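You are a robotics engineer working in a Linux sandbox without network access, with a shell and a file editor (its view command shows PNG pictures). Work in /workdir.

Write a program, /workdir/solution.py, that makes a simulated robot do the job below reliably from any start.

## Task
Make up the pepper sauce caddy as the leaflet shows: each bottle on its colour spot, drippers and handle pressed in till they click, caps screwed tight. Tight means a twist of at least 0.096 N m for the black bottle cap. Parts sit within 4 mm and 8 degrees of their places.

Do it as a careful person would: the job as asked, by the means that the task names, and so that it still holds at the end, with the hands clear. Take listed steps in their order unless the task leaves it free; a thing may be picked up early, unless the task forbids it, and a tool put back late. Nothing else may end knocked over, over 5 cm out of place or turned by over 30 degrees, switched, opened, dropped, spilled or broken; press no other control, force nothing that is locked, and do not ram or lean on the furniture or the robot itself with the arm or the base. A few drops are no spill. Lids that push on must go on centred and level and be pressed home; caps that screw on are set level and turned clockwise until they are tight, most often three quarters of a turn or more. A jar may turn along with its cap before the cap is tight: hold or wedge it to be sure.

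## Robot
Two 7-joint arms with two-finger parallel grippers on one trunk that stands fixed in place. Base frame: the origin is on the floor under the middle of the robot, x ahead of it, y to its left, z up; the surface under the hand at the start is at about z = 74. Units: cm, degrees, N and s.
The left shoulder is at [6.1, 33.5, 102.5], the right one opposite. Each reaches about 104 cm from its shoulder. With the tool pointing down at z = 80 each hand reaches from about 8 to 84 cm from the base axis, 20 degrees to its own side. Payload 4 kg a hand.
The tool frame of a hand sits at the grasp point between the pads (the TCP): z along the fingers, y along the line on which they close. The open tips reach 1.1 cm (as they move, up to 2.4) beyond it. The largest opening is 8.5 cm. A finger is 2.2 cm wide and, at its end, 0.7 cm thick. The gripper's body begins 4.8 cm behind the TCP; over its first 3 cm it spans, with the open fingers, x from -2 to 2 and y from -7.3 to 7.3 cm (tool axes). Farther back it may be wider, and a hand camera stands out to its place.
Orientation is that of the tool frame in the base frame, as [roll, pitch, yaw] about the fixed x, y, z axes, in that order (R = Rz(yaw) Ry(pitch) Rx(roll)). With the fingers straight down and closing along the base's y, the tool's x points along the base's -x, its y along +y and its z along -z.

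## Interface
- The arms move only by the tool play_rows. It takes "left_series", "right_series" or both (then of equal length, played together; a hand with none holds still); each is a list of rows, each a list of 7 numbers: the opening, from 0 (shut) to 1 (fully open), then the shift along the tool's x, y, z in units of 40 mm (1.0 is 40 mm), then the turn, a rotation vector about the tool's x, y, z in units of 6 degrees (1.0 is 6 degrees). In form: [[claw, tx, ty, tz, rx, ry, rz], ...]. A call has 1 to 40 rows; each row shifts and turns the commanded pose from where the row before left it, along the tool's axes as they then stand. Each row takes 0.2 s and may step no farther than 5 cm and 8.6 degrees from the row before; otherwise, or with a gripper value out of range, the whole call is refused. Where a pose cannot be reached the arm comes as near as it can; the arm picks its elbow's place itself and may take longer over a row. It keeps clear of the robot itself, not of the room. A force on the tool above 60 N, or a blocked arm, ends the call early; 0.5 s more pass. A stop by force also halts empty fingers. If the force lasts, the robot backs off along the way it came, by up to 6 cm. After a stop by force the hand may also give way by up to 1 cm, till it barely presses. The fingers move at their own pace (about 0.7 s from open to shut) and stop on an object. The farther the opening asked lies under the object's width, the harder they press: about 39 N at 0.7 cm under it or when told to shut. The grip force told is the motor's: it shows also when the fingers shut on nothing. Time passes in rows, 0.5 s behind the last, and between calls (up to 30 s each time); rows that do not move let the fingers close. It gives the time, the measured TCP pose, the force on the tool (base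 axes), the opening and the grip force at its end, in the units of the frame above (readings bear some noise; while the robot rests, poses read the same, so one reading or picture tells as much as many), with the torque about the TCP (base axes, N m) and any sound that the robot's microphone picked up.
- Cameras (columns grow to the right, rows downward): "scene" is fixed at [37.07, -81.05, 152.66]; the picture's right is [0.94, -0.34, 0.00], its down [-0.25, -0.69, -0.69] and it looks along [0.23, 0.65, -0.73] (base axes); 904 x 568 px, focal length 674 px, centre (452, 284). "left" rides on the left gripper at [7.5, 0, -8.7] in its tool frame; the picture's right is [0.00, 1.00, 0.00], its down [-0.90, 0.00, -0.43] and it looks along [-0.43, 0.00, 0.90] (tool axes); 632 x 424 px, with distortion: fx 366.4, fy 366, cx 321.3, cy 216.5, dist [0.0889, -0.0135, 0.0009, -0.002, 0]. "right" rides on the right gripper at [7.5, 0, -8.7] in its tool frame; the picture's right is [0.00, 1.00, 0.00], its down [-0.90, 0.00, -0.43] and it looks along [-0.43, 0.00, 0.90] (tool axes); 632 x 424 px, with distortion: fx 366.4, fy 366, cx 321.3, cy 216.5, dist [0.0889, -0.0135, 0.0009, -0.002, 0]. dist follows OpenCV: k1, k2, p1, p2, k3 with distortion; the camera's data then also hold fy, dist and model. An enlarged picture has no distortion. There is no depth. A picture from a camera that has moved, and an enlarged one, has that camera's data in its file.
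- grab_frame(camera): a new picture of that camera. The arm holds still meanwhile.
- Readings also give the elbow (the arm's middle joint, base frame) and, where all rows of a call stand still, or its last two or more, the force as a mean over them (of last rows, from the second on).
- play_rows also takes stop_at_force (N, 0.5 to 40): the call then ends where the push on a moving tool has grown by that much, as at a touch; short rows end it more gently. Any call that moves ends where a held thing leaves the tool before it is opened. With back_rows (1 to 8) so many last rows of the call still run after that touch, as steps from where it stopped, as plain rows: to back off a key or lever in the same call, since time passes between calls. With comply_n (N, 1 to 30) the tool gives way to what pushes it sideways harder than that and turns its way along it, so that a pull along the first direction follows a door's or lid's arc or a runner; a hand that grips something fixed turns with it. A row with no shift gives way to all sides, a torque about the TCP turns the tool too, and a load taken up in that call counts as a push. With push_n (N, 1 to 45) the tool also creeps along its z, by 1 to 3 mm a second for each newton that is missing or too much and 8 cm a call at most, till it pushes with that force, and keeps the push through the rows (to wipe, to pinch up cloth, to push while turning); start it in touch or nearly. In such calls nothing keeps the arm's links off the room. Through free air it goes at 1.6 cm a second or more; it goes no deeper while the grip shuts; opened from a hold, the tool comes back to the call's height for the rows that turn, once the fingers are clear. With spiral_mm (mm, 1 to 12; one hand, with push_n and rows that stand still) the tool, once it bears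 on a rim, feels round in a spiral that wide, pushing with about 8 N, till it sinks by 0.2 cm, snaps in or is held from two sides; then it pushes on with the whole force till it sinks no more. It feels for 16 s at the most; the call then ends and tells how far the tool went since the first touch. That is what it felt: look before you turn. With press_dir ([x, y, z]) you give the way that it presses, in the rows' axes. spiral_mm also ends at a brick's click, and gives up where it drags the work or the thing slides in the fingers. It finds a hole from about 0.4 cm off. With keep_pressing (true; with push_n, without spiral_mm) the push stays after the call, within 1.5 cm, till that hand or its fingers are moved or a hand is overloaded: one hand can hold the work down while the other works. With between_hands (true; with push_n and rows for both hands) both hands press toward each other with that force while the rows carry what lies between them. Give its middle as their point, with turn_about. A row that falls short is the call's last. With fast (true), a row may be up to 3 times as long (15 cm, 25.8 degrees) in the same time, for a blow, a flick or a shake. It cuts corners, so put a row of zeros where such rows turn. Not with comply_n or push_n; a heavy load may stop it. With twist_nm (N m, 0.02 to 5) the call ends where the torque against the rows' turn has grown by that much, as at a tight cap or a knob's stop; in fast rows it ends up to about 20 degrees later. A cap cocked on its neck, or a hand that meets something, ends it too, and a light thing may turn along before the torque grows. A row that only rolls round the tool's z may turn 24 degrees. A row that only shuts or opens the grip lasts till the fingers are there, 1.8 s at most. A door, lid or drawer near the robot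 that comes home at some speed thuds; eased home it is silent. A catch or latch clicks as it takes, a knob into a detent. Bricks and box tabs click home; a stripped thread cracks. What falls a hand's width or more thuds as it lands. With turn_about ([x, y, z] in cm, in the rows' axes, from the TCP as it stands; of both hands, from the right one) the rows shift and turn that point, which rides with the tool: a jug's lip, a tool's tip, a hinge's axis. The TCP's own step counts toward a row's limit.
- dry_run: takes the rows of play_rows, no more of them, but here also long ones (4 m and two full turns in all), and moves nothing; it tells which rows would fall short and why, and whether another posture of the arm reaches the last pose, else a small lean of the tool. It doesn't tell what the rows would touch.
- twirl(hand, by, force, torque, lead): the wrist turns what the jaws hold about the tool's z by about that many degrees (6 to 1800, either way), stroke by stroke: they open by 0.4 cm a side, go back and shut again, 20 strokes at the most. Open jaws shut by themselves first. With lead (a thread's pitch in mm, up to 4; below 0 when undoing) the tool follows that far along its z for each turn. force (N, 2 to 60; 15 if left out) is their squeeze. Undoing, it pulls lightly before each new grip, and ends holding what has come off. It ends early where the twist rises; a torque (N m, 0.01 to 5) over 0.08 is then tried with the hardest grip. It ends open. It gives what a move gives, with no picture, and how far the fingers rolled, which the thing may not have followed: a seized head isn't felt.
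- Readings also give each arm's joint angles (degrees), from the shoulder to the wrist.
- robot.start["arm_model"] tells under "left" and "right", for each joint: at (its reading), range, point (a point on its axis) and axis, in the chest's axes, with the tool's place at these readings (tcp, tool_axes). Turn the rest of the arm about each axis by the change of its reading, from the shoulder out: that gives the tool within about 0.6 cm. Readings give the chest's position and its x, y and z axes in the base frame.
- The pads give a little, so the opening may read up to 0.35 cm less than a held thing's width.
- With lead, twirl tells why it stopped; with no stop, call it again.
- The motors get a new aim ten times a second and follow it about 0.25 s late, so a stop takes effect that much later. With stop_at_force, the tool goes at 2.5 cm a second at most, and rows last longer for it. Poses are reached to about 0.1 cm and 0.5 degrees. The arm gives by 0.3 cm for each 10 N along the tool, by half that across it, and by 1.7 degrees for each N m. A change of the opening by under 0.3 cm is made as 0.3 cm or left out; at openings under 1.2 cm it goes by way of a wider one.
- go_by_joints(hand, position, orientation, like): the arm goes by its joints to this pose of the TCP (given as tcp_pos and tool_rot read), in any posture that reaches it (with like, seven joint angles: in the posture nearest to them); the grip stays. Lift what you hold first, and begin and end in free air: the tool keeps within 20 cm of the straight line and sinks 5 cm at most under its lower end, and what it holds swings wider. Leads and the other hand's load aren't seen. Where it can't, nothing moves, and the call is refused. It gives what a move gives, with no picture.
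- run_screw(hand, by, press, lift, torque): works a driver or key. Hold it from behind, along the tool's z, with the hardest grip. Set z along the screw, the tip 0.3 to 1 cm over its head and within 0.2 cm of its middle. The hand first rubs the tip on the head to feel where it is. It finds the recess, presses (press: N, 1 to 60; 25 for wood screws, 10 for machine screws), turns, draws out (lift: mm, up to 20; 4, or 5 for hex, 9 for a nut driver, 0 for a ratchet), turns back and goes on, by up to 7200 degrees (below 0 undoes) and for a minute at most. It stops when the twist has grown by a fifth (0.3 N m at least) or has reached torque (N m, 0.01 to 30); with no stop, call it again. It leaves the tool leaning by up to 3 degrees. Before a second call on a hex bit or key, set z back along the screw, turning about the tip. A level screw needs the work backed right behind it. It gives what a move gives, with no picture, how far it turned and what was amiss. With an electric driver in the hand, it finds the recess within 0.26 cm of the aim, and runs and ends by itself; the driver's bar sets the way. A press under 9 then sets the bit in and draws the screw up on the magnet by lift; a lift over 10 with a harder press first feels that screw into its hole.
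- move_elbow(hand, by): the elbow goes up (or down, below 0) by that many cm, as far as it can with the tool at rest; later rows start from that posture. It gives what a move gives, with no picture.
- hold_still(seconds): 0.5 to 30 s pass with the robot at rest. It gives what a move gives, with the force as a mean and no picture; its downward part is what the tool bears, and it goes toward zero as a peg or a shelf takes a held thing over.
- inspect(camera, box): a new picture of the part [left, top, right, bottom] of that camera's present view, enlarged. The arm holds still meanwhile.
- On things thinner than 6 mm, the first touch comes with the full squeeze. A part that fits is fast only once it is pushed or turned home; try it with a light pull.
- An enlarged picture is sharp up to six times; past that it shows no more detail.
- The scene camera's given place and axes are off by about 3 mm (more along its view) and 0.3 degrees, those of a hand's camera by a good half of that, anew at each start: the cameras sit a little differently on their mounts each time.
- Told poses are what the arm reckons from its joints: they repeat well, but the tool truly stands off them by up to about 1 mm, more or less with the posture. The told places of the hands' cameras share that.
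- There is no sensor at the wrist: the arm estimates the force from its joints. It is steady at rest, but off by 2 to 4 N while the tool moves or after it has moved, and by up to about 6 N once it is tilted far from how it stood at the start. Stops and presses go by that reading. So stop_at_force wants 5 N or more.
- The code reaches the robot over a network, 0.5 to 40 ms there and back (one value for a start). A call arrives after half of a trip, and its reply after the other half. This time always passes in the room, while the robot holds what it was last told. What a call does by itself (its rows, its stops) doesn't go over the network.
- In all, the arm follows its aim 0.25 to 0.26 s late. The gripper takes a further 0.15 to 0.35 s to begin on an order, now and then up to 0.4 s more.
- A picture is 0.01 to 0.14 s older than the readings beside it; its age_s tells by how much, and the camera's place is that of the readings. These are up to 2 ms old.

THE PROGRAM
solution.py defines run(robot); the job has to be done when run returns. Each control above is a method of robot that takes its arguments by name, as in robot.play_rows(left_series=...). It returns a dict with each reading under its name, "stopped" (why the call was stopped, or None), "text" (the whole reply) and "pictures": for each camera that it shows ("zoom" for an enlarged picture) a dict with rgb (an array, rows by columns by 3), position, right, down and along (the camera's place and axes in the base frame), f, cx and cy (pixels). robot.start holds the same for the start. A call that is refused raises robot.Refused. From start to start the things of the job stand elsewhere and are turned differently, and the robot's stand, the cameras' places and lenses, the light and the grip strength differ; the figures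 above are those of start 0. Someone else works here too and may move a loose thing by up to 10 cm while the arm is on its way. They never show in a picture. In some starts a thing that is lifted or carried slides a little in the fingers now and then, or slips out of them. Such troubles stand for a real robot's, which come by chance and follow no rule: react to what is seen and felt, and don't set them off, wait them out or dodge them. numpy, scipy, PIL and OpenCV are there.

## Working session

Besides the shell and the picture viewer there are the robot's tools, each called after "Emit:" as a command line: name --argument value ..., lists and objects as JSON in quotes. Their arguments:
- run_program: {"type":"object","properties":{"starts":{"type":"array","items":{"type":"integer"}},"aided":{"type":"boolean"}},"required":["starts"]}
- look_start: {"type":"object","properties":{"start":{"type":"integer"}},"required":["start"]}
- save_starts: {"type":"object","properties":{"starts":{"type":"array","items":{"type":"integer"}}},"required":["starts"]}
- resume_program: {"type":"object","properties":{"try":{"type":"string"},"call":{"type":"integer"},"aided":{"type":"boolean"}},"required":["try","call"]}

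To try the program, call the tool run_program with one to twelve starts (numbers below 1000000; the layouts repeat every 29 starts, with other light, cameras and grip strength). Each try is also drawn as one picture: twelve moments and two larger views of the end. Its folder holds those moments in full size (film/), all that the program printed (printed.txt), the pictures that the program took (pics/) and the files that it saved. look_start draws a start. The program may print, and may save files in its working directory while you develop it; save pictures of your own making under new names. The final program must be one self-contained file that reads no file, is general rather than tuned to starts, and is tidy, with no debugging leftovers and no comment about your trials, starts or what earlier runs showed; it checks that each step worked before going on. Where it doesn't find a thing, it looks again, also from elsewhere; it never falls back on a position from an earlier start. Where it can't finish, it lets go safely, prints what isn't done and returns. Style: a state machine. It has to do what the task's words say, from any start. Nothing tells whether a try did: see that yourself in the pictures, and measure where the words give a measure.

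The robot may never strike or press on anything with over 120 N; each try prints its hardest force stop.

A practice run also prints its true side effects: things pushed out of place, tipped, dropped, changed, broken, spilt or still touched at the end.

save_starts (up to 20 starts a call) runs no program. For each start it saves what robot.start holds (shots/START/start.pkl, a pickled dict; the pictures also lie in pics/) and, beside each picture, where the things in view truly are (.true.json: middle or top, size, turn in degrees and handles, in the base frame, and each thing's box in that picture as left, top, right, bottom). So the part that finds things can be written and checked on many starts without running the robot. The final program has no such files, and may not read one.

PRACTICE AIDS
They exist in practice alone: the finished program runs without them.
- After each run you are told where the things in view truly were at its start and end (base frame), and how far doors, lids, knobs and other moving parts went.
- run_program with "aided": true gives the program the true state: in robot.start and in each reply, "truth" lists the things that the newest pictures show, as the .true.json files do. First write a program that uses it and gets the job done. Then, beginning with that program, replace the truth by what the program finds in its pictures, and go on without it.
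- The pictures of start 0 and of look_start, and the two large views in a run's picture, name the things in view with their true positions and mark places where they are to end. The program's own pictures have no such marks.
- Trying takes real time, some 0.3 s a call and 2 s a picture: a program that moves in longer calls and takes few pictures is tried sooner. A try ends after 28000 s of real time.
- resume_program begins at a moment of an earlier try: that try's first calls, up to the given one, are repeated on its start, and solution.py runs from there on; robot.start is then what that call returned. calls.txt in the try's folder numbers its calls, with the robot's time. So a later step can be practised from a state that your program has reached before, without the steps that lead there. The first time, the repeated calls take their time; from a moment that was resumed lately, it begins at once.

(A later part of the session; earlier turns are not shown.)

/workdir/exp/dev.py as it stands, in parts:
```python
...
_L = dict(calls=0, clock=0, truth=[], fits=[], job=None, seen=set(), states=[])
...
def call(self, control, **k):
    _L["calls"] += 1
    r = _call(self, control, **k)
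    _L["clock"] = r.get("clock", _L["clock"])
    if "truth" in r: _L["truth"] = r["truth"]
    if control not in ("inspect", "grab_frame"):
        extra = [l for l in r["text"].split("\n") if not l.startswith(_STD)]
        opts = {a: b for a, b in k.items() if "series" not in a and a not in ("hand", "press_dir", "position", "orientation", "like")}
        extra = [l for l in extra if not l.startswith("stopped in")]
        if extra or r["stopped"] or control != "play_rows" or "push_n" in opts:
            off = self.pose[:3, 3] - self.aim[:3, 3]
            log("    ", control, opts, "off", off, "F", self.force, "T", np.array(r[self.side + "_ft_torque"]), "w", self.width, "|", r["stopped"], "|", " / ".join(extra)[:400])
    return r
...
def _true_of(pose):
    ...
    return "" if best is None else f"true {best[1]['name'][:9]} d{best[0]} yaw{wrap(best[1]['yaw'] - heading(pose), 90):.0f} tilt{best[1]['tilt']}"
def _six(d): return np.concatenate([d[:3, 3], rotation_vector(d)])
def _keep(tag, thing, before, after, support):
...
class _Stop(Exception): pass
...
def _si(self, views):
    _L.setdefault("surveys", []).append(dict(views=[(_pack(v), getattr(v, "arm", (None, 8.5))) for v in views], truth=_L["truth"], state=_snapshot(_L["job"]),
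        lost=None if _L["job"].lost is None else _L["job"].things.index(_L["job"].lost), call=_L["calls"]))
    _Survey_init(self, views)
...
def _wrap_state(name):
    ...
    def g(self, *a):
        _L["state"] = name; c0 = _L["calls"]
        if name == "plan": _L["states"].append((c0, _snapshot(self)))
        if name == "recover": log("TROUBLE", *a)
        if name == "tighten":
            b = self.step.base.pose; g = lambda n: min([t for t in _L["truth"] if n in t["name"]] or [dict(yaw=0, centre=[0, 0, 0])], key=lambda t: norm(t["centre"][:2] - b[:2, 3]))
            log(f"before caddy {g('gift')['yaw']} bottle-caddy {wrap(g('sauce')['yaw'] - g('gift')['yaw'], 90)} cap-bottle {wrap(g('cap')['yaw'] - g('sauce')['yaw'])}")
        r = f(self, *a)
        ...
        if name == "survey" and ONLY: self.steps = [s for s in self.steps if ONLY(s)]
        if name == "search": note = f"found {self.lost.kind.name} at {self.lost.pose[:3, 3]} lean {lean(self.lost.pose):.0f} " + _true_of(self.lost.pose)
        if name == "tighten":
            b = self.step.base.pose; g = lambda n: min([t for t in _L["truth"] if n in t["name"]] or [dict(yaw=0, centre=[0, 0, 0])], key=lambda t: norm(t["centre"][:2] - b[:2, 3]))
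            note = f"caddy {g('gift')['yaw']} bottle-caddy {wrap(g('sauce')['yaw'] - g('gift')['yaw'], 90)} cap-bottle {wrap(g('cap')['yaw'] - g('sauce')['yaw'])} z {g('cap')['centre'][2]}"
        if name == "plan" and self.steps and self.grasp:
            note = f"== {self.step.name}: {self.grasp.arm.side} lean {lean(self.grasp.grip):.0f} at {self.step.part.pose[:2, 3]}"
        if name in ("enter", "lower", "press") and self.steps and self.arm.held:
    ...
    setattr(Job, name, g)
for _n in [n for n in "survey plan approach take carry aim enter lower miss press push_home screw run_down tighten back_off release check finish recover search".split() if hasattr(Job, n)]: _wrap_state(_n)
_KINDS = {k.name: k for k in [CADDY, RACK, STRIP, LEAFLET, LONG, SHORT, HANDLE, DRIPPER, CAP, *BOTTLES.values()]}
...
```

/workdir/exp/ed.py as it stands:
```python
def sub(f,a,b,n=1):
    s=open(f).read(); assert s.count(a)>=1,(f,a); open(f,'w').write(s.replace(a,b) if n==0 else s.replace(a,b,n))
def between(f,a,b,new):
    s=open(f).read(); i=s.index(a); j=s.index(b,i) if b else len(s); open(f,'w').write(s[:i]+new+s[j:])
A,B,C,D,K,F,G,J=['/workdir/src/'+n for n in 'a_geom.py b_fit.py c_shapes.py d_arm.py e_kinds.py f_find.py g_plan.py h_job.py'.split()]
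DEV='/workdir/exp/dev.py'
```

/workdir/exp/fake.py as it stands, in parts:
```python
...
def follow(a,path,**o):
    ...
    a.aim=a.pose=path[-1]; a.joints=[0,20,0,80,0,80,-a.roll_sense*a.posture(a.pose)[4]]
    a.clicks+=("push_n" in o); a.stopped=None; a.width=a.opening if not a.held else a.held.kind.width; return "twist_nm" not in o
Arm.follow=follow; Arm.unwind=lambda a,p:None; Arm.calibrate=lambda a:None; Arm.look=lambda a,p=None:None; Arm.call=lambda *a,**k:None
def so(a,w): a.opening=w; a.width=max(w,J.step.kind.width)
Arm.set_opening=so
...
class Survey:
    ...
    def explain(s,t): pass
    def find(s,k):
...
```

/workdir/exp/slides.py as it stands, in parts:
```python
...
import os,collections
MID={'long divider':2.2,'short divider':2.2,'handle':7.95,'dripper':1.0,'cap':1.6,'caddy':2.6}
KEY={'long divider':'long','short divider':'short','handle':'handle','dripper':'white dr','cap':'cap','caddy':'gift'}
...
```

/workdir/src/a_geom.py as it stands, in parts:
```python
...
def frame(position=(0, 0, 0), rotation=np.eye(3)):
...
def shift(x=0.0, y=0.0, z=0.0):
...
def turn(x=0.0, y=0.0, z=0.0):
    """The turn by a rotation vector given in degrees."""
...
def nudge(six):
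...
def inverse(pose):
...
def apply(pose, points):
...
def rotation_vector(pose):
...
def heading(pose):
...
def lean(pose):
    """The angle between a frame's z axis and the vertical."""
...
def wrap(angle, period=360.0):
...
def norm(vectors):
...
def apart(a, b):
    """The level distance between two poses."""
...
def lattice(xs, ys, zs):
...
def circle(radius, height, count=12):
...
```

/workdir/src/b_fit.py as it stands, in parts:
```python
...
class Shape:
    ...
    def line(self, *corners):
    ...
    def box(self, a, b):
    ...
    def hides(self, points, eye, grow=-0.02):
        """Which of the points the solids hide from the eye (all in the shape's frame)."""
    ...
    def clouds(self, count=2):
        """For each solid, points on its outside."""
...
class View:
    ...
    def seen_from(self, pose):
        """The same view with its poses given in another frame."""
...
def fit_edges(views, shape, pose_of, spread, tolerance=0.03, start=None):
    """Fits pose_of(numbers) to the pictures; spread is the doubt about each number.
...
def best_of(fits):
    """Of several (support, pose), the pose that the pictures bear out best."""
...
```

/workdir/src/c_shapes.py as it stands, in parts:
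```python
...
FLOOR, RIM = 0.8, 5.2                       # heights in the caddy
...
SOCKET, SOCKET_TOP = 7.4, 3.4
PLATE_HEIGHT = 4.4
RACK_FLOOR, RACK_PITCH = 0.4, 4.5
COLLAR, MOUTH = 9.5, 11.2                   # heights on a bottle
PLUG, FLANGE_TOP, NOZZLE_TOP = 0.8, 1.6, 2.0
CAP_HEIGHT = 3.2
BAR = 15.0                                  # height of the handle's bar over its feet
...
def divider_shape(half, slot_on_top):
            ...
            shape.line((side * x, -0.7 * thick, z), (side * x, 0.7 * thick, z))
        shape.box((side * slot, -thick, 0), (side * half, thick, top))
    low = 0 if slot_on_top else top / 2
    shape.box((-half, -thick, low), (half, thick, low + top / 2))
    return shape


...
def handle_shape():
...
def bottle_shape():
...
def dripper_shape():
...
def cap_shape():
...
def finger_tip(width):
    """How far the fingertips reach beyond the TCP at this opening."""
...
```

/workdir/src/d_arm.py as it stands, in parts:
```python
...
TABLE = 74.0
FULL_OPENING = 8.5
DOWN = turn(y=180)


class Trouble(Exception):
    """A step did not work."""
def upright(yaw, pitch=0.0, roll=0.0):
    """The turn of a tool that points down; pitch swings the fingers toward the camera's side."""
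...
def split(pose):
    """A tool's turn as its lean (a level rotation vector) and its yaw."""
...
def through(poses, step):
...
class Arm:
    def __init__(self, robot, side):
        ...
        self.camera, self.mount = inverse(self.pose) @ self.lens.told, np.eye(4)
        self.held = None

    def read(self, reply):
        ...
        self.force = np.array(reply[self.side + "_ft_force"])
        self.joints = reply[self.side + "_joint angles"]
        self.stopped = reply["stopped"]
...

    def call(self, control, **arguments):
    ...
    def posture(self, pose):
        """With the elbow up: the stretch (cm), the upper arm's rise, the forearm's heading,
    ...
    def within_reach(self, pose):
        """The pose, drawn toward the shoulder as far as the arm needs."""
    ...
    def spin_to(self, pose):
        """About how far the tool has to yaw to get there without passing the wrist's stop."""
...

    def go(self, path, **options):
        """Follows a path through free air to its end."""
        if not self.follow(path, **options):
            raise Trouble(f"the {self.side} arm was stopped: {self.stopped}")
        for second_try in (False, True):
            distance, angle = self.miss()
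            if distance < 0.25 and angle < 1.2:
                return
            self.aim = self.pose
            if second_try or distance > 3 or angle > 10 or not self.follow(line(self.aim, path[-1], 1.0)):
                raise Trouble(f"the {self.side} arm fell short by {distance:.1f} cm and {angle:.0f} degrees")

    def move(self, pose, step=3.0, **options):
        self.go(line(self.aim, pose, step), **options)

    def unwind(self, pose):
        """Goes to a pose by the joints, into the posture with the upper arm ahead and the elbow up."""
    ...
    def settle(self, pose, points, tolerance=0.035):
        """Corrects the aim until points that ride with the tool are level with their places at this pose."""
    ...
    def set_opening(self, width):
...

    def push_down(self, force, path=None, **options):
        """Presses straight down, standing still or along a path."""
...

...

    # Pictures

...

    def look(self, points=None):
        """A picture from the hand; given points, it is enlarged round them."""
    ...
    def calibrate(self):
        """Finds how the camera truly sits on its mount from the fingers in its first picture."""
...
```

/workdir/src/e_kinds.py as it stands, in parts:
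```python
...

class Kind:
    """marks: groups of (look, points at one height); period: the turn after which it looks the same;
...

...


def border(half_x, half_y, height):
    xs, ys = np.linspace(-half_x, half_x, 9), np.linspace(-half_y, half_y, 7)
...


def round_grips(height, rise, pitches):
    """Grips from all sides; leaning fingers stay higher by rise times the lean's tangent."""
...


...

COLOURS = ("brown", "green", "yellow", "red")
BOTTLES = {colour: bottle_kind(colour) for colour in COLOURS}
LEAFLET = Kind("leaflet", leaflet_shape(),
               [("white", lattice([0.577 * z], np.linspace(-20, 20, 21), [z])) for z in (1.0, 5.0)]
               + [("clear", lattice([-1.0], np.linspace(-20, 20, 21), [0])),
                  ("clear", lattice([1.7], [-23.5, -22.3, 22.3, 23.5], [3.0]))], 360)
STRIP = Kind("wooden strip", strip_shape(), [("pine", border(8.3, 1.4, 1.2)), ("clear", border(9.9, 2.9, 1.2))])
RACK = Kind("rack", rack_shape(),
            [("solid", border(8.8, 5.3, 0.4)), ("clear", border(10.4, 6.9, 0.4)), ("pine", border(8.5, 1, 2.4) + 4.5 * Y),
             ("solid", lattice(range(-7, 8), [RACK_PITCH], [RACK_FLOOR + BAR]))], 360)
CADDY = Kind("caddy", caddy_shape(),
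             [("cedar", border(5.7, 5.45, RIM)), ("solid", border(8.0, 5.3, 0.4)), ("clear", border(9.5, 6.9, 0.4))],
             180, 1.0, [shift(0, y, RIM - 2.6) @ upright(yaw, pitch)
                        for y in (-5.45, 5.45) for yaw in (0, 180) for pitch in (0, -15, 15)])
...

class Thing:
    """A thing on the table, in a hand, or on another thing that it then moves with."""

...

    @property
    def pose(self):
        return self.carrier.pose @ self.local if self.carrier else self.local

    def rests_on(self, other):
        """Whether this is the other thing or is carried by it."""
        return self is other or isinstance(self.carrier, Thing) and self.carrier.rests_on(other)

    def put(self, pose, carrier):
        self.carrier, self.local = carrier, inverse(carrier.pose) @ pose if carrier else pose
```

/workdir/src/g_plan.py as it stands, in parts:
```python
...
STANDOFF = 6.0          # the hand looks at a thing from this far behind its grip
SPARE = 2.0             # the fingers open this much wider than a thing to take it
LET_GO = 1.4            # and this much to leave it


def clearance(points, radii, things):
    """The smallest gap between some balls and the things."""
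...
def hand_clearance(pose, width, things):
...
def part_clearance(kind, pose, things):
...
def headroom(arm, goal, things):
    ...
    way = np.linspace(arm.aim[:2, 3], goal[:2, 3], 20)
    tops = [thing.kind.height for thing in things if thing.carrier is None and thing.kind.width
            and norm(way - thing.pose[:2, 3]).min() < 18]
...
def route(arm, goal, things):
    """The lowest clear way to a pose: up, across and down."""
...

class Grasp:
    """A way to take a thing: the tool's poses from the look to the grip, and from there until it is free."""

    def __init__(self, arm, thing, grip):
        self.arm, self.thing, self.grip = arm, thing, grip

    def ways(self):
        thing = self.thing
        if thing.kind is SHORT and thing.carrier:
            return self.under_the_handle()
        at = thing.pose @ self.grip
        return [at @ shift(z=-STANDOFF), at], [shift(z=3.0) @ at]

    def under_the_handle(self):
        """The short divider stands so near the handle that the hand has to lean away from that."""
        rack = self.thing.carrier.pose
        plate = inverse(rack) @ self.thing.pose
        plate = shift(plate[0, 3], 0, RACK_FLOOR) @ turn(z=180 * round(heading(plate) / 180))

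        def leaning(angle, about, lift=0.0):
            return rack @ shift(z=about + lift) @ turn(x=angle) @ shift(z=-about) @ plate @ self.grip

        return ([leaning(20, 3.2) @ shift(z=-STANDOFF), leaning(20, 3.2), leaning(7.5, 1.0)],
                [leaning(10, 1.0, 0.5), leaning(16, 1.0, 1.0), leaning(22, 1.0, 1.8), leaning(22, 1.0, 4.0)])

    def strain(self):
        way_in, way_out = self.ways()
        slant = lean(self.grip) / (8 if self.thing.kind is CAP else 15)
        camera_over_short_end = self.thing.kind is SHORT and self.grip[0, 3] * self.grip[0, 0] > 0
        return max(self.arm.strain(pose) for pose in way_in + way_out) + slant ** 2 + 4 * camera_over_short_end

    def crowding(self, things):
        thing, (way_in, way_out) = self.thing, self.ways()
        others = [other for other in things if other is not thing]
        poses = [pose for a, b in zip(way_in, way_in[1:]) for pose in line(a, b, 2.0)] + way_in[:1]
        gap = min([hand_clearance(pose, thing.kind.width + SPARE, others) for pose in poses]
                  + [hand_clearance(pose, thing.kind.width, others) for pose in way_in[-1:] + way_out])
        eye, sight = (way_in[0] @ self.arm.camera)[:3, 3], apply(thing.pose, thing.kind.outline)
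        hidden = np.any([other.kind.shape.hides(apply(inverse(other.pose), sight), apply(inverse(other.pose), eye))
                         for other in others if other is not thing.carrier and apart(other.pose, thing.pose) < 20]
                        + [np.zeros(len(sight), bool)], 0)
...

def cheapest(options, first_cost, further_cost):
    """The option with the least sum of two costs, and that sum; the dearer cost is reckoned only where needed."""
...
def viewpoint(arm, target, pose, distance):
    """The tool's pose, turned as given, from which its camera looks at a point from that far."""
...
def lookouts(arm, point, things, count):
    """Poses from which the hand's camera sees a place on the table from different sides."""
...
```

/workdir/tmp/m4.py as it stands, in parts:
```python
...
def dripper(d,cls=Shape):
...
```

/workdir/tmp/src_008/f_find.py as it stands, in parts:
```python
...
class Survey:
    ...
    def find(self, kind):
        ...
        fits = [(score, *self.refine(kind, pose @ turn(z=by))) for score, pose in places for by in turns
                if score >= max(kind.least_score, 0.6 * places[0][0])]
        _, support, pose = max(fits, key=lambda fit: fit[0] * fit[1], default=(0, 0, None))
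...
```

```bash
cd /workdir && cp -r src tmp/src_011 && cat > tmp/e.py <<'EOF'
exec(open('exp/ed.py').read())
# ---- arm
sub(D,'''FULL_OPENING = 8.5
''','''FULL_OPENING = 8.5
GIVE = 0.055            # cm by which the arm is sent deeper than it stands, for each N of a push
''')
sub(D,"        self.held = None\n","        self.held, self.held_width = None, 0.0\n")
sub(D,'''        self.joints = reply''','''        self.twist = reply[self.side + "_ft_torque"][2]
        self.joints = reply''')
between(D,'    def go(self','    def move(self','''    def go(self, path, **options):
        """Follows a path through free air to its end."""
        for _ in range(3):
            if not self.follow(path, **options):
                raise Trouble(f"the {self.side} arm was stopped: {self.stopped}")
            distance, angle = self.miss()
            if distance < 0.25 and angle < 1.2:
                return
            self.aim, path = self.pose, line(self.pose, path[-1], 1.0)
            if distance > 3 or angle > 10:
                break
        if distance > 0.6 or angle > 3:
            raise Trouble(f"the {self.side} arm fell short by {distance:.1f} cm and {angle:.0f} degrees")

''')
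between(D,'    def push_down','    # Pictures','''    def bear_down(self, force, path):
        """Presses straight down along a path and keeps the push."""
        self.follow(path, push_n=float(force), press_dir=(-Z @ self.pose[:3, :3]).tolist(), keep_pressing=True)

    def ease_off(self, force):
        self.follow(line(self.aim, shift(z=GIVE * force) @ self.aim, 1.0))
        self.aim = self.pose

    def push_down(self, force):
        self.bear_down(force, [self.aim] * 7)
        self.ease_off(force)

    def has_lost_load(self):
        return self.held is not None and self.width < self.held_width - 0.45

''')
# ---- kinds
between(K,'class Kind:','def border','''class Grip:
    """Where the fingertips stand in a part's frame, and the width that they close on."""

    def __init__(self, tips, width):
        self.tips, self.width = tips, width
        self.pose = tips @ shift(z=-finger_tip(width))


class Kind:
    """marks: groups of (look, points at one height); period: the turn after which it looks the same;
    grips: for the standing part; rests: the ways it can lie, from the least fallen on."""

    def __init__(self, name, shape, marks=(), period=180, grips=(), rests=()):
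        self.name, self.shape, self.marks, self.period = name, shape, marks, period
        self.grips, self.rests = grips, rests
        self.turns = [turn(z=yaw) for yaw in range(0, 360, period or 15)]
        self.outline = np.vstack(shape.clouds())
        self.foot = self.outline[self.outline[:, 2] < 0.15]
        self.height = self.outline[:, 2].max()
        self.radius = norm(self.outline[:, :2]).max()
        self.middle = self.height / 2 * Z


class Rest:
    """A way for a fallen part to lie, so turned that a hand that leans toward -x can turn it further up.

    The fingers close along y on width, with their tips at one of the points."""

    def __init__(self, pose, width, points):
        self.pose = pose
        self.grips = [Grip(inverse(pose) @ shift(*point) @ shift(z=0.7 * np.sin(np.radians(abs(pitch))))
                           @ upright(yaw, pitch), width)
                      for point in points for yaw in (0, 180) for pitch in range(-60, 61, 15)]


def toppled(height, middle):
    """The pose of a part that lies with its top toward -x and its axis at that height."""
    return shift(z=height) @ turn(y=-90) @ shift(z=-middle)


''')
between(K,'def round_grips','COLOURS =','''def round_grips(width, height, rise, pitches):
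    """Grips from all sides; leaning fingers stay higher by rise times the lean's tangent."""
    return [Grip(shift(z=height + rise * np.tan(np.radians(abs(pitch)))) @ upright(yaw, pitch), width)
            for yaw in range(0, 360, 15) for pitch in pitches]


def bottle_kind(colour):
    marks = [("solid", border(1.6, 1.6, 1.5)), ("solid", border(1.6, 1.6, 6.0)), ("clear", border(2.9, 2.9, 6.0)),
             (colour, circle(0.8, 7.0))]
    return Kind(colour + " bottle", bottle_shape(), marks, 90,
                round_grips(2.2, COLLAR + 0.2, 0.8, (0, -12, 12, -24, 24, -33, 33)),
                [Rest(toppled(2.1, 5.0), 4.2, [(0, 0, 0.7)])])


def divider_kind(name, half, slot_on_top, places):
    grips = [Grip(shift(x, 0, 2.7) @ upright(yaw, pitch), 0.8)
             for x in places for yaw in (0, 180) for pitch in (0, -10, 10, -20, 20)]
    middle, end = PLATE_HEIGHT / 2, half - 2.6
    on_end = Rest(toppled(half, middle), 0.8, [(-0.3, 0, half + end - 0.5)])
    upside_down = Rest(shift(z=PLATE_HEIGHT) @ turn(x=180), 0.8, [(-end, 0, 1.8)])
    flat = Rest(shift(z=0.4) @ turn(x=-90) @ shift(z=-middle), PLATE_HEIGHT, [(-end, 0, 0.2), (end, 0, 0.2)])
    return Kind(name, divider_shape(half, slot_on_top), (), 180, grips, [on_end, upside_down, flat])


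''')
between(K,'             180, 1.0, [shift(0, y, RIM','class Thing','''             180, [Grip(shift(0, y, RIM - 2.6) @ upright(yaw, pitch), 1.0)
                   for y in (-5.45, 5.45) for yaw in (0, 180) for pitch in (0, -15, 15)])
LONG = divider_kind("long divider", 5.9, True, [0])
SHORT = divider_kind("short divider", 5.34, False, [-2, 2])
HANDLE = Kind("handle", handle_shape(), (), 180,
              [Grip(shift(z=BAR) @ upright(yaw, pitch, roll) @ shift(z=1.3), 1.8)
               for yaw in (0, 180) for pitch in (0, -12, 12) for roll in (-20, 20, -28, 28)],
              [Rest(turn(y=1.6) @ toppled(0.7, BAR / 2) @ turn(z=90), 1.0, [(-3, -SOCKET, 0.2), (-3, SOCKET, 0.2)])])
DRIPPER = Kind("dripper", dripper_shape(), [("white", circle(0.6, 1.4)), ("clear", circle(1.8, 1.2))], 0,
               round_grips(2.1, PLUG + 0.2, 0.4, (0, -10, 10, -20, 20)),
               [Rest(toppled(1.0, 1.2), 2.1, [(0, 0, 0.2)])])
CAP = Kind("cap", cap_shape(), [("black", circle(0.9, 2.9)), ("solid", circle(0.9, 0.4)), ("clear", circle(2.2, 2.0))],
           0, round_grips(CAP_WIDTH, 1.4, 0, (0, -10, 10, -20, 20)),
           [Rest(toppled(CAP_WIDTH / 2, 1.9), CAP_WIDTH, [(0, 0, 0.4)])])


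''')
sub(C,"CAP_HEIGHT = 3.2","CAP_HEIGHT, CAP_WIDTH = 3.2, 3.0")
sub(K,'''    def rests_on(self, other):''','''    @property
    def middle(self):
        return apply(self.pose, self.kind.middle)

    def stands(self):
        return self.pose[2, 2] > 0.95

    def grips(self):
        """A fallen part may be taken in any way that leaves the fingers' line about level."""
        if self.stands():
            return self.kind.grips
        grips = [Grip(turned @ grip.tips, grip.width)
                 for turned in self.kind.turns for rest in self.kind.rests for grip in rest.grips]
        ups = [self.pose[2] @ grip.pose for grip in grips]
        return [grip for grip, up in zip(grips, ups) if up[2] < -0.45 and abs(up[1]) < (0.6 if self.kind.period else 0.14)]

    def rests_on(self, other):''')
sub(F,"max(kind.least_score, 0.6","max(0.2, 0.6")
sub(C,'''        shape.box((side * slot, -thick, 0), (side * half, thick, top))
''','''        shape.box((side * slot, -thick, 0), (side * half, thick, top))
        mouth = top if slot_on_top else 0.0
        shape.line(*[(x, side * thick, z) for x, z in ((-slot, mouth), (-slot, top / 2), (slot, top / 2), (slot, mouth))])
''')
# ---- plan
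sub(G,"if thing.carrier is None and thing.kind.width","if thing.carrier is None and thing.kind.grips")
between(G,'class Grasp:','def cheapest','''class Grasp:
    """A way to take a thing: the tool's poses from the look to the grip, and from there until it is free."""

    def __init__(self, arm, thing, grip):
        self.arm, self.thing, self.grip, self.width = arm, thing, grip.pose, grip.width

    def is_like(self, other):
        off = inverse(self.grip) @ other.grip
        return (self.arm is other.arm and self.thing is other.thing
                and norm(off[:3, 3]) < 1.5 and norm(rotation_vector(off)) < 9)

    def ways(self):
        thing = self.thing
        if thing.kind is SHORT and thing.carrier:
            return self.under_the_handle()
        at = thing.pose @ self.grip
        return [at @ shift(z=-STANDOFF), at], [shift(z=3.0) @ at]

    def under_the_handle(self):
        """The short divider stands so near the handle that the hand has to lean away from that."""
        rack = self.thing.carrier.pose
        plate = inverse(rack) @ self.thing.pose
        plate = shift(plate[0, 3], 0, RACK_FLOOR) @ turn(z=180 * round(heading(plate) / 180))

        def leaning(angle, about, lift=0.0):
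            return rack @ shift(z=about + lift) @ turn(x=angle) @ shift(z=-about) @ plate @ self.grip

        return ([leaning(20, 3.2) @ shift(z=-STANDOFF), leaning(20, 3.2), leaning(7.5, 1.0)],
                [leaning(10, 1.0, 0.5), leaning(16, 1.0, 1.0), leaning(22, 1.0, 1.8), leaning(22, 1.0, 4.0)])

    def slant(self, pose):
        """The cost of the hand's lean while the thing is in that pose."""
        return (lean(pose @ self.grip) / (11 if self.thing.kind is CAP else 21)) ** 2

    def strain(self):
        thing, (way_in, way_out) = self.thing, self.ways()
        camera_over_short_end = thing.kind is SHORT and thing.stands() and self.grip[0, 3] * self.grip[0, 0] > 0
        return (max(self.arm.strain(pose) for pose in way_in + way_out) + self.slant(thing.pose)
                + 4 * camera_over_short_end)

    def crowding(self, things):
        thing, (way_in, way_out) = self.thing, self.ways()
        others = [other for other in things if other is not thing]
        poses = [pose for a, b in zip(way_in, way_in[1:]) for pose in line(a, b, 2.0)] + way_in[:1]
        gap = min([hand_clearance(pose, self.width + SPARE, others) for pose in poses]
                  + [hand_clearance(pose, self.width, others) for pose in way_in[-1:] + way_out])
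        eye, sight = (way_in[0] @ self.arm.camera)[:3, 3], apply(thing.pose, thing.kind.outline)
        hidden = np.any([other.kind.shape.hides(apply(inverse(other.pose), sight), apply(inverse(other.pose), eye))
                         for other in others if other is not thing.carrier and apart(other.pose, thing.pose) < 20]
                        + [np.zeros(len(sight), bool)], 0)
        return crowding(gap) + 6 * hidden.mean()


def free_places(part, arms, things):
    """Seats on the table that are clear of other things and easy to reach, as (cost, pose).

    A fallen part is best stood up, or else laid so that it is easy to turn further up."""
    kind, is_caddy = part.kind, part.kind is CADDY
    spots = lattice(range(36, 68, 2), range(-16, 17, 2) if is_caddy else range(-42, 43, 3), [TABLE])
    reaches = norm(spots[:, None, :2] - [arm.shoulder[:2] for arm in arms])
    far = reaches.max(1) if is_caddy else reaches.min(1)
    costs = (np.maximum(0, np.abs(far - 52) - 4) / 5) ** 2 + norm(spots - part.pose[:3, 3]) / 20
    options = [(cost, shift(*spot)) for cost, spot, reach in zip(costs, spots, far) if reach < EASY_REACH - 1]
    ways = [(0, [np.eye(4)])] * (kind is not HANDLE)
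    if not part.stands():
        ways += [(20 * stage, [rest.pose @ turned for turned in kind.turns[:2]])
                 for stage, rest in enumerate(kind.rests, 1)]
    seats = []
    for (penalty, poses), yaw in itertools.product(ways, range(-180, 180, 30)):
        corners = apply(poses[0], kind.outline)
        footprint = apply(turn(z=yaw), lattice(*np.linspace(corners.min(0), corners.max(0), 9).T[:2], [1.0]))

        def crowded(option):
            gap = clearance(apply(option[1], footprint), np.full(len(footprint), 0.0 if is_caddy else 5.0), things)
            return np.inf if gap < (1.2 if is_caddy else -3) else (max(0, 3 - gap) / (1.2 if is_caddy else 2.5)) ** 2

        best, cost = cheapest(options, lambda option: option[0], crowded)
        if best:
            seats += [(cost + penalty + (penalty > 0) * (yaw / 45) ** 2, best[1] @ turn(z=yaw) @ pose) for pose in poses]
    return seats


''')
sub(G,'''LET_GO = 1.4            # and this much to leave it
''','''LET_GO = 1.4            # and this much to leave it
EASY_REACH = 63.0       # level distance from a shoulder up to which the hand can stand upright
''')
EOF
python3 tmp/e.py && cat > src/h_job.py <<'EOF'


# ----------------------------------------------------------------------------
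# The job as a state machine
# ----------------------------------------------------------------------------

# Views of the table for the left hand (mirrored for the right): x, y, the tool's yaw and pitch, distance.
SIDE_VIEWS = ((58, 30, 40, 0, 48), (72, 30, 180, 36, 46), (52, 40, -70, 0, 42))
MIDDLE_VIEWS = ((76, -4, 150, 40, 46), (60, 2, 20, 0, 48))
PARKED = SIDE_VIEWS[-1]
VIEW_CHANGES = ((0, 0, 0, 0, 0), (-6, 8, -25, 0, 2), (-3, -8, 20, 0, -4))
# Where a part bears on the rim, the next tries go aside by these steps: toward the camera, across, and turned.
ASIDE = ((0, 0, 0), (0, 0, 0), (1, 0, 0), (-1, 0, 0), (0, 1, 0), (0, -1, 0), (0, 0, 1), (0, 0, -1),
         (2, 0, 0), (-2, 0, 0), (1, 1, 0), (-1, -1, 0), (1, -1, 0), (-1, 1, 0))
TIGHT, FIRM = 0.18, 0.33    # N m: a twist that proves a cap tight though the reading is rough, and the most to use
PATIENCE = 14               # troubles and detours for one step


class Missing(Trouble):
    def __init__(self, thing):
        super().__init__(f"the {thing.kind.name} is not where it was")
        self.thing = thing


class Step:
    """One part to be put into its seat on a base or, without a base, onto a free place of the table.

    Heights over the seat: at entry the two meet, from gap above that the hand aims, and at slack the part
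    counts as in. A step that is given its part is a detour, which only makes that part fit to be taken."""

    def __init__(self, name, kind, base=None, seat=None, entry=0.0, gap=1.5, slack=0.35, part=None):
        self.name, self.kind, self.base, self.seat = name, kind, base, seat
        self.entry, self.gap, self.slack = entry, gap, slack
        self.part, self.is_detour = part, part is not None


class Job:
    """Each state is a method that returns the next one; a Trouble leads to the state recover."""

    def __init__(self, robot):
        self.arms = [Arm(robot, side) for side in ("right", "left")]
        self.arm = self.arms[-1]
        self.first_views = [arm.calibrate() for arm in self.arms]
        self.things, self.steps, self.undone, self.failed_grasps, self.lost = [], [], [], [], []
        self.grasp = self.seat = None
        self.troubles = self.searches = self.misses = self.clicks = self.rounds = 0

    def run(self):
        state = self.survey
        while state:
            try:
                state = state()
            except Trouble as trouble:
                state = self.recover(trouble)

    # Helpers: what is where

    @property
    def step(self):
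        return self.steps[0]

    def all_of(self, kind):
        return [thing for thing in self.things if thing.kind is kind]

    def obstacles(self, *but):
        return [thing for thing in self.things if not isinstance(thing.carrier, Arm) and thing not in but]

    def seat_pose(self):
        return self.step.base.pose @ self.seat if self.step.base else self.seat

    def tool_over_seat(self, height):
        return shift(z=height) @ self.seat_pose() @ inverse(self.step.part.local)

    def height_left(self):
        """How far the highest point of the part's foot is over its seat."""
        part = self.step.part
        return (apply(part.pose, part.kind.foot) - apply(self.seat_pose(), part.kind.foot))[:, 2].max()

    def hover_height(self, seat):
        """How high over its seat the part is clear of all things, whichever way it is a little off."""
        step = self.step
        if not step.base:
            return step.gap
        height = 13.0 if step.kind is HANDLE and not step.is_detour else step.entry + step.gap
        while height < 16 and part_clearance(step.kind, shift(z=height) @ seat, self.obstacles(step.part)) < 1.4:
            height += 0.5
        return height

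    # Helpers: moving

    def travel(self, arm, goal):
        arm.go(route(arm, goal, self.obstacles()))

    def take_post(self, arm, post):
        x, y, yaw, pitch, distance = post
        pose = viewpoint(arm, (x, arm.outward * y, TABLE), upright(arm.outward * yaw, pitch), distance)
        if arm.joints[1] < 0:
            arm.unwind(pose)
        self.travel(arm, pose)

    def use(self, arm):
        if arm is not self.arm:
            self.take_post(self.arm, PARKED)
            self.arm = arm

    def let_go(self):
        """Leaves the part in its seat."""
        self.step.part.put(self.seat_pose(), self.step.base)
        self.arm.held = None
        self.arm.set_opening(self.grasp.width + LET_GO)

    # Helpers: looking

    def look_round(self, change):
        """Pictures of the whole table from both hands."""
        views = []
        for arm, posts in zip(self.arms, (SIDE_VIEWS, MIDDLE_VIEWS[::-1] + SIDE_VIEWS[1::-1] + SIDE_VIEWS[2:])):
            if self.things:
                self.use(arm)
            for post in posts:
                self.take_post(arm, np.add(post, change) if post != PARKED else post)
                views.append(arm.look())
        return views

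    def sight(self, thing, spread, points=None):
        """Looks closely at a thing; gives the support and its pose. spread is the doubt in level axes."""
        arm, pose = self.arm, thing.pose
        if points is None:
            points = thing.kind.outline
        view = arm.look(np.vstack([apply(pose, points) + aside for aside in circle(2.5 * spread[0], 0, 4)]))
        view.blockers += [(other.kind.shape, other.pose, 0.05) for other in self.obstacles(thing)
                          if apart(other.pose, pose) < 25]
        axes = pose if thing.stands() else shift(*thing.middle)

        def fit(aside):
            def pose_of(n):
                return axes @ shift(*aside) @ nudge(n) @ inverse(axes) @ pose
            numbers, support, _ = fit_edges([view], thing.kind.shape, pose_of, spread)
            return support, pose_of(numbers)

        fits = [fit(np.zeros(3))]
        if fits[0][0] < 0.6:
            fits += [(support - 0.05, found) for support, found in map(fit, circle(2.5 * spread[0], 0, 6))]
        return max(fits, key=lambda pair: pair[0])

    def view_of_load(self):
        """A picture of the held part, with all poses in the tool's frame."""
        arm, part = self.arm, self.arm.held
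        view = arm.look(np.vstack([apply(part.pose, part.kind.outline) + aside for aside in circle(0.7, 0, 4)]))
        view.blockers = view.blockers[:1] + [(other.kind.shape, other.pose, 0.05) for other in self.obstacles()
                                             if apart(other.pose, part.pose) < 15]
        return view.seen_from(arm.pose)

    def sight_load(self, widely=True):
        """Looks how the held part sits in the fingers, in which it may have slid or swung by its weight.

        The handle's posts are faint against the caddy, so it is looked at from several heights on the way down."""
        arm, part = self.arm, self.arm.held
        views, pads = [self.view_of_load()], shift(z=finger_tip(arm.width) - 0.7)
        twist = {0: 0.01, 90: 2.0}.get(part.kind.period, 0.4)

        def fit(local, wide=1, roll=0.4, doubt=0.0):
            def local_of(n):
                return pads @ nudge([*n[:5], 0]) @ inverse(pads) @ local @ turn(z=n[5])
            spread = [0.12 * wide, 0.07, 0.1 * wide, roll, 1.2 * wide, twist]
            numbers, support, _ = fit_edges(views, part.kind.shape, local_of, spread)
            return support - 0.01 * (wide - 1) - doubt, local_of(numbers)

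        fits = [fit(part.local)]
        if widely and part.kind is HANDLE and not self.step.is_detour:
            for _ in range(2):
                arm.move(shift(z=-2.5) @ arm.aim)
                views.append(self.view_of_load())
            fits = [fit(part.local @ shift(z=BAR) @ turn(x=roll) @ shift(z=-BAR), wide, 0.8)
                    for roll in np.arange(-9, 10, 1.5) for wide in (1, 3)]
        elif widely:
            down = -arm.pose[2, :3]
            lever = np.cross(apply(part.local, part.kind.middle) - pads[:3, 3], down)[1]
            swings = np.sign(lever) * np.arange(0, 20 if abs(lever) > 1 else 1, 4)
            fits += [fit(shift(*drop * down) @ pads @ turn(y=swing) @ inverse(pads) @ part.local, doubt=0.04)
                     for drop in (0, 0.4, 0.8, 1.2) for swing in swings]
        if widely:
            fits += [fit(best_of(fits), wide) for wide in (4, 9)]
        return fit(best_of(fits))

    def measure_load(self, widely=True):
        support, local = self.sight_load(widely)
        if support < 0.4:
            raise Trouble(f"the {self.arm.held.kind.name} is not plain to see in the fingers")
        self.arm.held.local = local

    def measure_base(self):
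        """Looks where the seat is now; a bottle with its dripper in is told by the dripper."""
        step = self.step
        target, points = step.base, None
        if step.kind is CAP:
            target, = [thing for thing in self.all_of(DRIPPER) if thing.carrier is step.base]
        if step.kind is DRIPPER:
            points = np.vstack([circle(1.6, MOUTH), circle(1.6, COLLAR)])
        support, pose = self.sight(target, [0.15, 0.15, 0.06, 0.01, 0.01, 1.0], points)
        if support < 0.5:
            support, pose = self.sight(target, [0.6, 0.6, 0.06, 0.01, 0.01, 4.0], points)
        if support < 0.45:
            raise Missing(step.base.carrier or step.base)
        step.base.put(pose if target is step.base else pose @ inverse(target.local), step.base.carrier)

    # Helpers: choosing

    def choose(self, grasps, is_held=False):
        """Chooses among grasps, and the way round that the part goes in. Tells whether any will do."""
        step, choice = self.step, {}
        if step.base:
            seats = [(0, step.base.pose @ step.seat @ turned) for turned in step.kind.turns]
        else:
            seats = free_places(step.part, self.arms, self.obstacles(step.part))
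        if not seats:
            return False
        hover = shift(z=self.hover_height(seats[0][1]))

        def first_cost(grasp):
            arm = grasp.arm
            change = 1.0 if arm is not self.arm else abs(arm.spin_to(grasp.ways()[0][0])) / 500
            return (grasp.strain() + change + apart(grasp.thing.pose, seats[0][1]) / 30
                    + 10 * sum(grasp.is_like(other) for other in self.failed_grasps))

        def further_cost(grasp):
            arm, grip, cost = grasp.arm, grasp.grip, 0 if is_held else grasp.crowding(self.obstacles())
            if cost == np.inf:
                return cost
            others, twist = self.obstacles(grasp.thing, step.base), arm.posture(grasp.thing.pose @ grip)[4]

            def strain(option):
                extra, seat = option
                if (seat @ grip)[2, 2] > -0.4:
                    return np.inf
                return (extra + max(arm.strain(seat @ grip), arm.strain(hover @ seat @ grip)) + grasp.slant(seat)
                        + abs(arm.posture(seat @ grip)[4] - twist) / 500)

            def crowded(option):
                tool = option[1] @ grip
                return crowding(min(hand_clearance(pose, grasp.width + LET_GO, others)
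                                    for pose in (tool, hover @ tool, tool @ shift(z=-STANDOFF)))) / 2

            choice[grasp], more = cheapest(seats, strain, crowded)
            return cost + more

        grasp, _ = cheapest(grasps, (lambda _: 0) if is_held else first_cost, further_cost)
        if grasp:
            self.grasp, step.part, seat = grasp, grasp.thing, choice[grasp][1]
            self.seat = inverse(step.base.pose) @ seat if step.base else seat
        return grasp is not None

    def grasps_of(self, parts):
        return [Grasp(arm, part, grip) for part in parts for grip in part.grips() for arm in self.arms]

    def plan_detour(self, part, grasps, is_held=False):
        """Puts a step first that sets a part down where it can be taken afresh: the handle in its rack if that
        can be done, else on the table."""
        detours = [Step(f"{part.kind.name} set down", part.kind, part=part)]
        if part.kind is HANDLE:
            seat, rack = shift(0, RACK_PITCH, RACK_FLOOR), self.all_of(RACK)[0]
            detours.insert(0, Step("handle put back", HANDLE, rack, seat, 2.0, 1.5, 0.6, part))
        for detour in detours:
            self.steps.insert(0, detour)
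            if self.choose(grasps, is_held):
                return True
            self.steps.pop(0)
        return False

    # States: the plain course of the job

    def survey(self):
        """Finds all things and lists the steps of the leaflet."""
        survey, things = Survey(self.first_views + self.look_round(VIEW_CHANGES[self.troubles % 3])), []
        self.first_views = []
        for kind in [LEAFLET, CADDY, RACK, STRIP, *list(BOTTLES.values())[::-1]] + [CAP] * 4 + [DRIPPER] * 4:
            pose = survey.find(kind)
            if pose is None:
                raise Trouble(f"no {kind.name} in sight")
            found = [Thing(kind, pose)]
            if kind is RACK:
                found += [Thing(part, shift(0, y, RACK_FLOOR), found[0])
                          for part, y in ((LONG, -RACK_PITCH), (SHORT, 0), (HANDLE, RACK_PITCH))]
            for thing in found:
                survey.explain(thing)
            things += found
        caddy = things[1]
        spots, floor = survey.spots(caddy), shift(z=FLOOR)
        self.things, self.troubles = things, 0
        bottles = [self.all_of(BOTTLES[colour])[0] for colour in COLOURS]
        if max(norm(caddy.pose[:2, 3] - arm.shoulder[:2]) for arm in self.arms) > EASY_REACH:
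            self.steps.append(Step("caddy brought nearer", CADDY))
        self.steps += [Step("long divider", LONG, caddy, floor, RIM - FLOOR, 2.0),
                       Step("short divider", SHORT, caddy, floor @ turn(z=90), RIM - FLOOR, 2.0)]
        self.steps += [Step(colour + " bottle", BOTTLES[colour], caddy, shift(*spots[colour]), RIM - FLOOR, 2.0)
                       for colour in COLOURS]
        self.steps += [Step("dripper of the " + bottle.kind.name, DRIPPER, bottle, shift(z=MOUTH - PLUG),
                            PLUG, 3.0, 0.45) for bottle in bottles]
        self.steps += [Step("cap of the " + bottle.kind.name, CAP, bottle, shift(z=COLLAR + 0.1), 2.4, 4.5, 1.8)
                       for bottle in bottles]
        self.steps.append(Step("handle", HANDLE, caddy, floor, SOCKET_TOP - FLOOR, 1.0, 0.6))
        return self.plan

    def plan(self):
        """Chooses the part, the hand and the grip; a part that has fallen or is hard to take is set down first."""
        if not self.steps:
            return self.finish
        step = self.step
        parts = [t for t in self.all_of(step.kind) if t.carrier is None or t.carrier.kind is RACK]
        step.part = parts[0]
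        if self.choose(self.grasps_of([part for part in parts if part.stands()])):
            return self.approach
        self.troubles += 1
        if self.troubles <= PATIENCE and any(self.plan_detour(part, self.grasps_of([part])) for part in parts):
            return self.approach
        raise Trouble(f"no clear grip on the {step.kind.name}")

    def approach(self):
        """Brings the hand over the part and looks where it is now."""
        part = self.step.part
        self.use(self.grasp.arm)
        self.arm.opening = self.grasp.width + SPARE
        self.travel(self.arm, self.grasp.ways()[0][0])
        yaw = min(8.0, 12 / part.kind.radius) if part.kind.period else 0.01
        spread = [0.3, 0.3, 0.06, 1.5 if part.carrier else 0.01, 0.01, yaw]
        support, pose = self.sight(part, spread if part.stands() else [0.25, 0.25, 0.05, 0.5, 0.5, 2.0])
        if support < 0.45:
            raise Missing(part)
        part.put(pose, part.carrier)
        return self.take

    def take(self):
        arm, part, width = self.arm, self.step.part, self.grasp.width
        way_in, way_out = self.grasp.ways()
        arm.settle(way_in[0], np.zeros((1, 3)), 0.12)
        if not arm.follow(through(way_in, 0.5), stop_at_force=12):
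            if norm(arm.pose[:3, 3] - way_in[-1][:3, 3]) > 0.4:
                raise Trouble(f"the fingers met something on their way to the {part.kind.name}")
            arm.move(shift(z=0.15) @ arm.pose)
        arm.set_opening(width - 0.8)
        if abs(arm.width - width) > 0.35:
            raise Trouble(f"the fingers closed to {arm.width:.1f} cm on the {part.kind.name}")
        part.carrier, part.local, arm.held, arm.held_width = arm, inverse(self.grasp.grip), part, width
        arm.go(through([arm.aim] + way_out, 0.6))
        return self.carry

    def carry(self):
        self.misses, self.rounds, self.clicks = 0, 0, self.arm.clicks
        self.travel(self.arm, self.tool_over_seat(self.hover_height(self.seat_pose())))
        return self.aim

    def aim(self):
        """Looks at the held part and at its seat, and again from nearer where the first look was from afar."""
        arm, step = self.arm, self.step
        self.measure_load()
        if not step.base:
            return self.lower
        self.measure_base()
        near, height = step.entry + step.gap, self.height_left()
        if height > near + 2:
            arm.go(through([arm.aim, self.tool_over_seat(height), self.tool_over_seat(near)], 1.5), stop_at_force=12)
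            self.measure_load(widely=False)
            self.measure_base()
        return self.enter

    def enter(self):
        """Feels the part's foot past the rim."""
        arm, step = self.arm, self.step
        along, across, turned = 0.07 * np.array(ASIDE[self.misses])
        pivot = shift(*self.seat_pose()[:3, 3]) @ turn(z=heading(arm.aim))
        aside = pivot @ shift(along, across) @ turn(z=np.degrees(turned / max(step.kind.radius, 3))) @ inverse(pivot)
        arm.settle(aside @ self.tool_over_seat(step.entry + 0.3), apply(step.part.local, step.kind.foot))
        arm.follow(line(arm.aim, shift(z=-1.1) @ arm.aim, 0.1), stop_at_force=7)
        if step.kind.radius > 4:
            self.measure_load(widely=step.kind is not HANDLE)
        return self.lower if self.height_left() < step.entry - 0.3 else self.miss

    def lower(self):
        arm, step = self.arm, self.step
        if not step.base:
            arm.settle(self.tool_over_seat(0.6), apply(step.part.local, step.kind.outline), 0.08)
        start, left = arm.aim, self.height_left()
        near = shift(z=-max(0.0, left - step.slack - 0.2)) @ start
        arm.follow(line(start, near, 0.35) + line(near, shift(z=-left - 0.35) @ start, 0.1), stop_at_force=9)
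        if step.base and self.height_left() > step.slack:
            return self.miss
        if step.is_detour:
            return self.release
        return {DRIPPER: self.press, HANDLE: self.push_home, CAP: self.screw}.get(step.kind, self.release)

    def miss(self):
        self.misses += 1
        self.arm.move(shift(z=self.hover_height(self.seat_pose()) - self.height_left()) @ self.arm.pose, 1.0)
        if self.misses == len(ASIDE):
            raise Trouble(f"the {self.step.kind.name} does not go in")
        return self.aim

    def press(self):
        """Presses the held part in till it clicks."""
        for force in (22, 30):
            self.arm.push_down(force)
            if self.arm.clicks > self.clicks:
                return self.release
        return self.push_home

    def push_home(self):
        """Lets go of the part and presses on its top with shut fingers till it clicks."""
        arm, step = self.arm, self.step
        self.let_go()
        arm.move(arm.aim @ shift(z=-4.5), 1.5)
        arm.set_opening(0)
        yaw, top = split(arm.aim)[1], step.kind.height + (0.3 if step.kind is HANDLE else 0)
        for along, force in ((0, 40), (-5.5, 40), (5.5, 40), (0, 45)) if step.kind is HANDLE else ((0, 40),):
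            point = shift(*apply(step.part.pose, (along, 0, top)))
            pose = min((point @ upright(yaw, pitch, roll) @ shift(z=-finger_tip(1.1))
                        for pitch in (0, -10, 10) for roll in (0, -10, 10)), key=lambda p: arm.strain(p) + lean(p) / 5)
            arm.move(shift(z=1.5) @ pose, 2.0)
            arm.follow(line(arm.aim, shift(z=-0.5) @ pose, 0.25), stop_at_force=8)
            arm.push_down(force)
            arm.move(shift(z=1.5) @ pose, 1.0)
            if along > 0 and arm.clicks > self.clicks:
                break
        if arm.clicks == self.clicks:
            self.undone.append(f"{step.name} (no click was heard)")
        arm.opening = 5.0
        self.travel(arm, self.seat_pose() @ self.grasp.grip @ shift(z=-STANDOFF))
        return self.check

    def screw(self):
        """Lets the cap settle on its thread and sets the hand upright round it."""
        arm, cap = self.arm, self.step.part
        self.let_go()
        arm.move(shift(*cap.pose[:3, 3] + 1.7 * Z) @ upright(split(arm.pose)[1]) @ shift(z=-finger_tip(CAP_WIDTH)), 1)
        return self.run_down

    def run_down(self):
        arm = self.arm
        arm.call("twirl", hand=arm.side, by=900, force=20, torque=0.06, lead=2.5)
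        arm.aim, arm.opening = arm.pose, arm.width
        return self.tighten

    def tighten(self):
        """Turns the cap on while bearing down, which holds the caddy still, then turns the bottle back square."""
        arm, push = self.arm, 20
        arm.set_opening(CAP_WIDTH - 0.8)
        arm.bear_down(push, [arm.aim] * 7)
        idle, twist = arm.twist, 0.0
        for _ in range(9):
            arm.bear_down(push, [arm.aim @ turn(z=angle) for angle in (1, 2, 3, 3, 3, 3)])
            twist = max(twist, arm.twist - idle)
            if twist > FIRM:
                break
        arm.ease_off(push)
        arm.follow([arm.aim @ turn(z=-angle) for angle in (2, 4, 6)])
        self.rounds += 1
        if twist < TIGHT and self.rounds < 4:
            return self.screw
        if twist < TIGHT:
            self.undone.append(f"{self.step.name} (it did not come tight)")
        return self.release

    def release(self):
        self.let_go()
        self.arm.move(self.arm.aim @ shift(z=-STANDOFF), 1.5)
        return self.check

    def check(self):
        step = self.step
        support, pose = self.sight(step.part, [0.12, 0.12, 0.15, 0.5, 0.5, 1.0])
        if support < 0.4 or norm(pose[:3, 3] - step.part.pose[:3, 3]) > 0.6:
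            raise Trouble(f"the {step.kind.name} does not sit in its place")
        return self.next_step

    def next_step(self):
        if not self.steps.pop(0).is_detour:
            self.troubles, self.failed_grasps = 0, []
        return self.plan

    def finish(self):
        self.take_post(self.arm, PARKED)
        return self.report

    def report(self):
        left = self.undone + [step.name for step in self.steps if not step.is_detour]
        for name in left if self.things else ["all of it, as not all things were found"]:
            print("Not done:", name)

    # States: after a trouble

    def recover(self, trouble):
        """Decides what to do about a trouble; moves nothing."""
        arm = self.arm
        print("Trouble:", trouble)
        self.troubles += 1
        for each in self.arms:
            each.aim = each.pose
        has_slipped = arm.has_lost_load()
        if has_slipped:
            arm.held.put(arm.held.pose, None)
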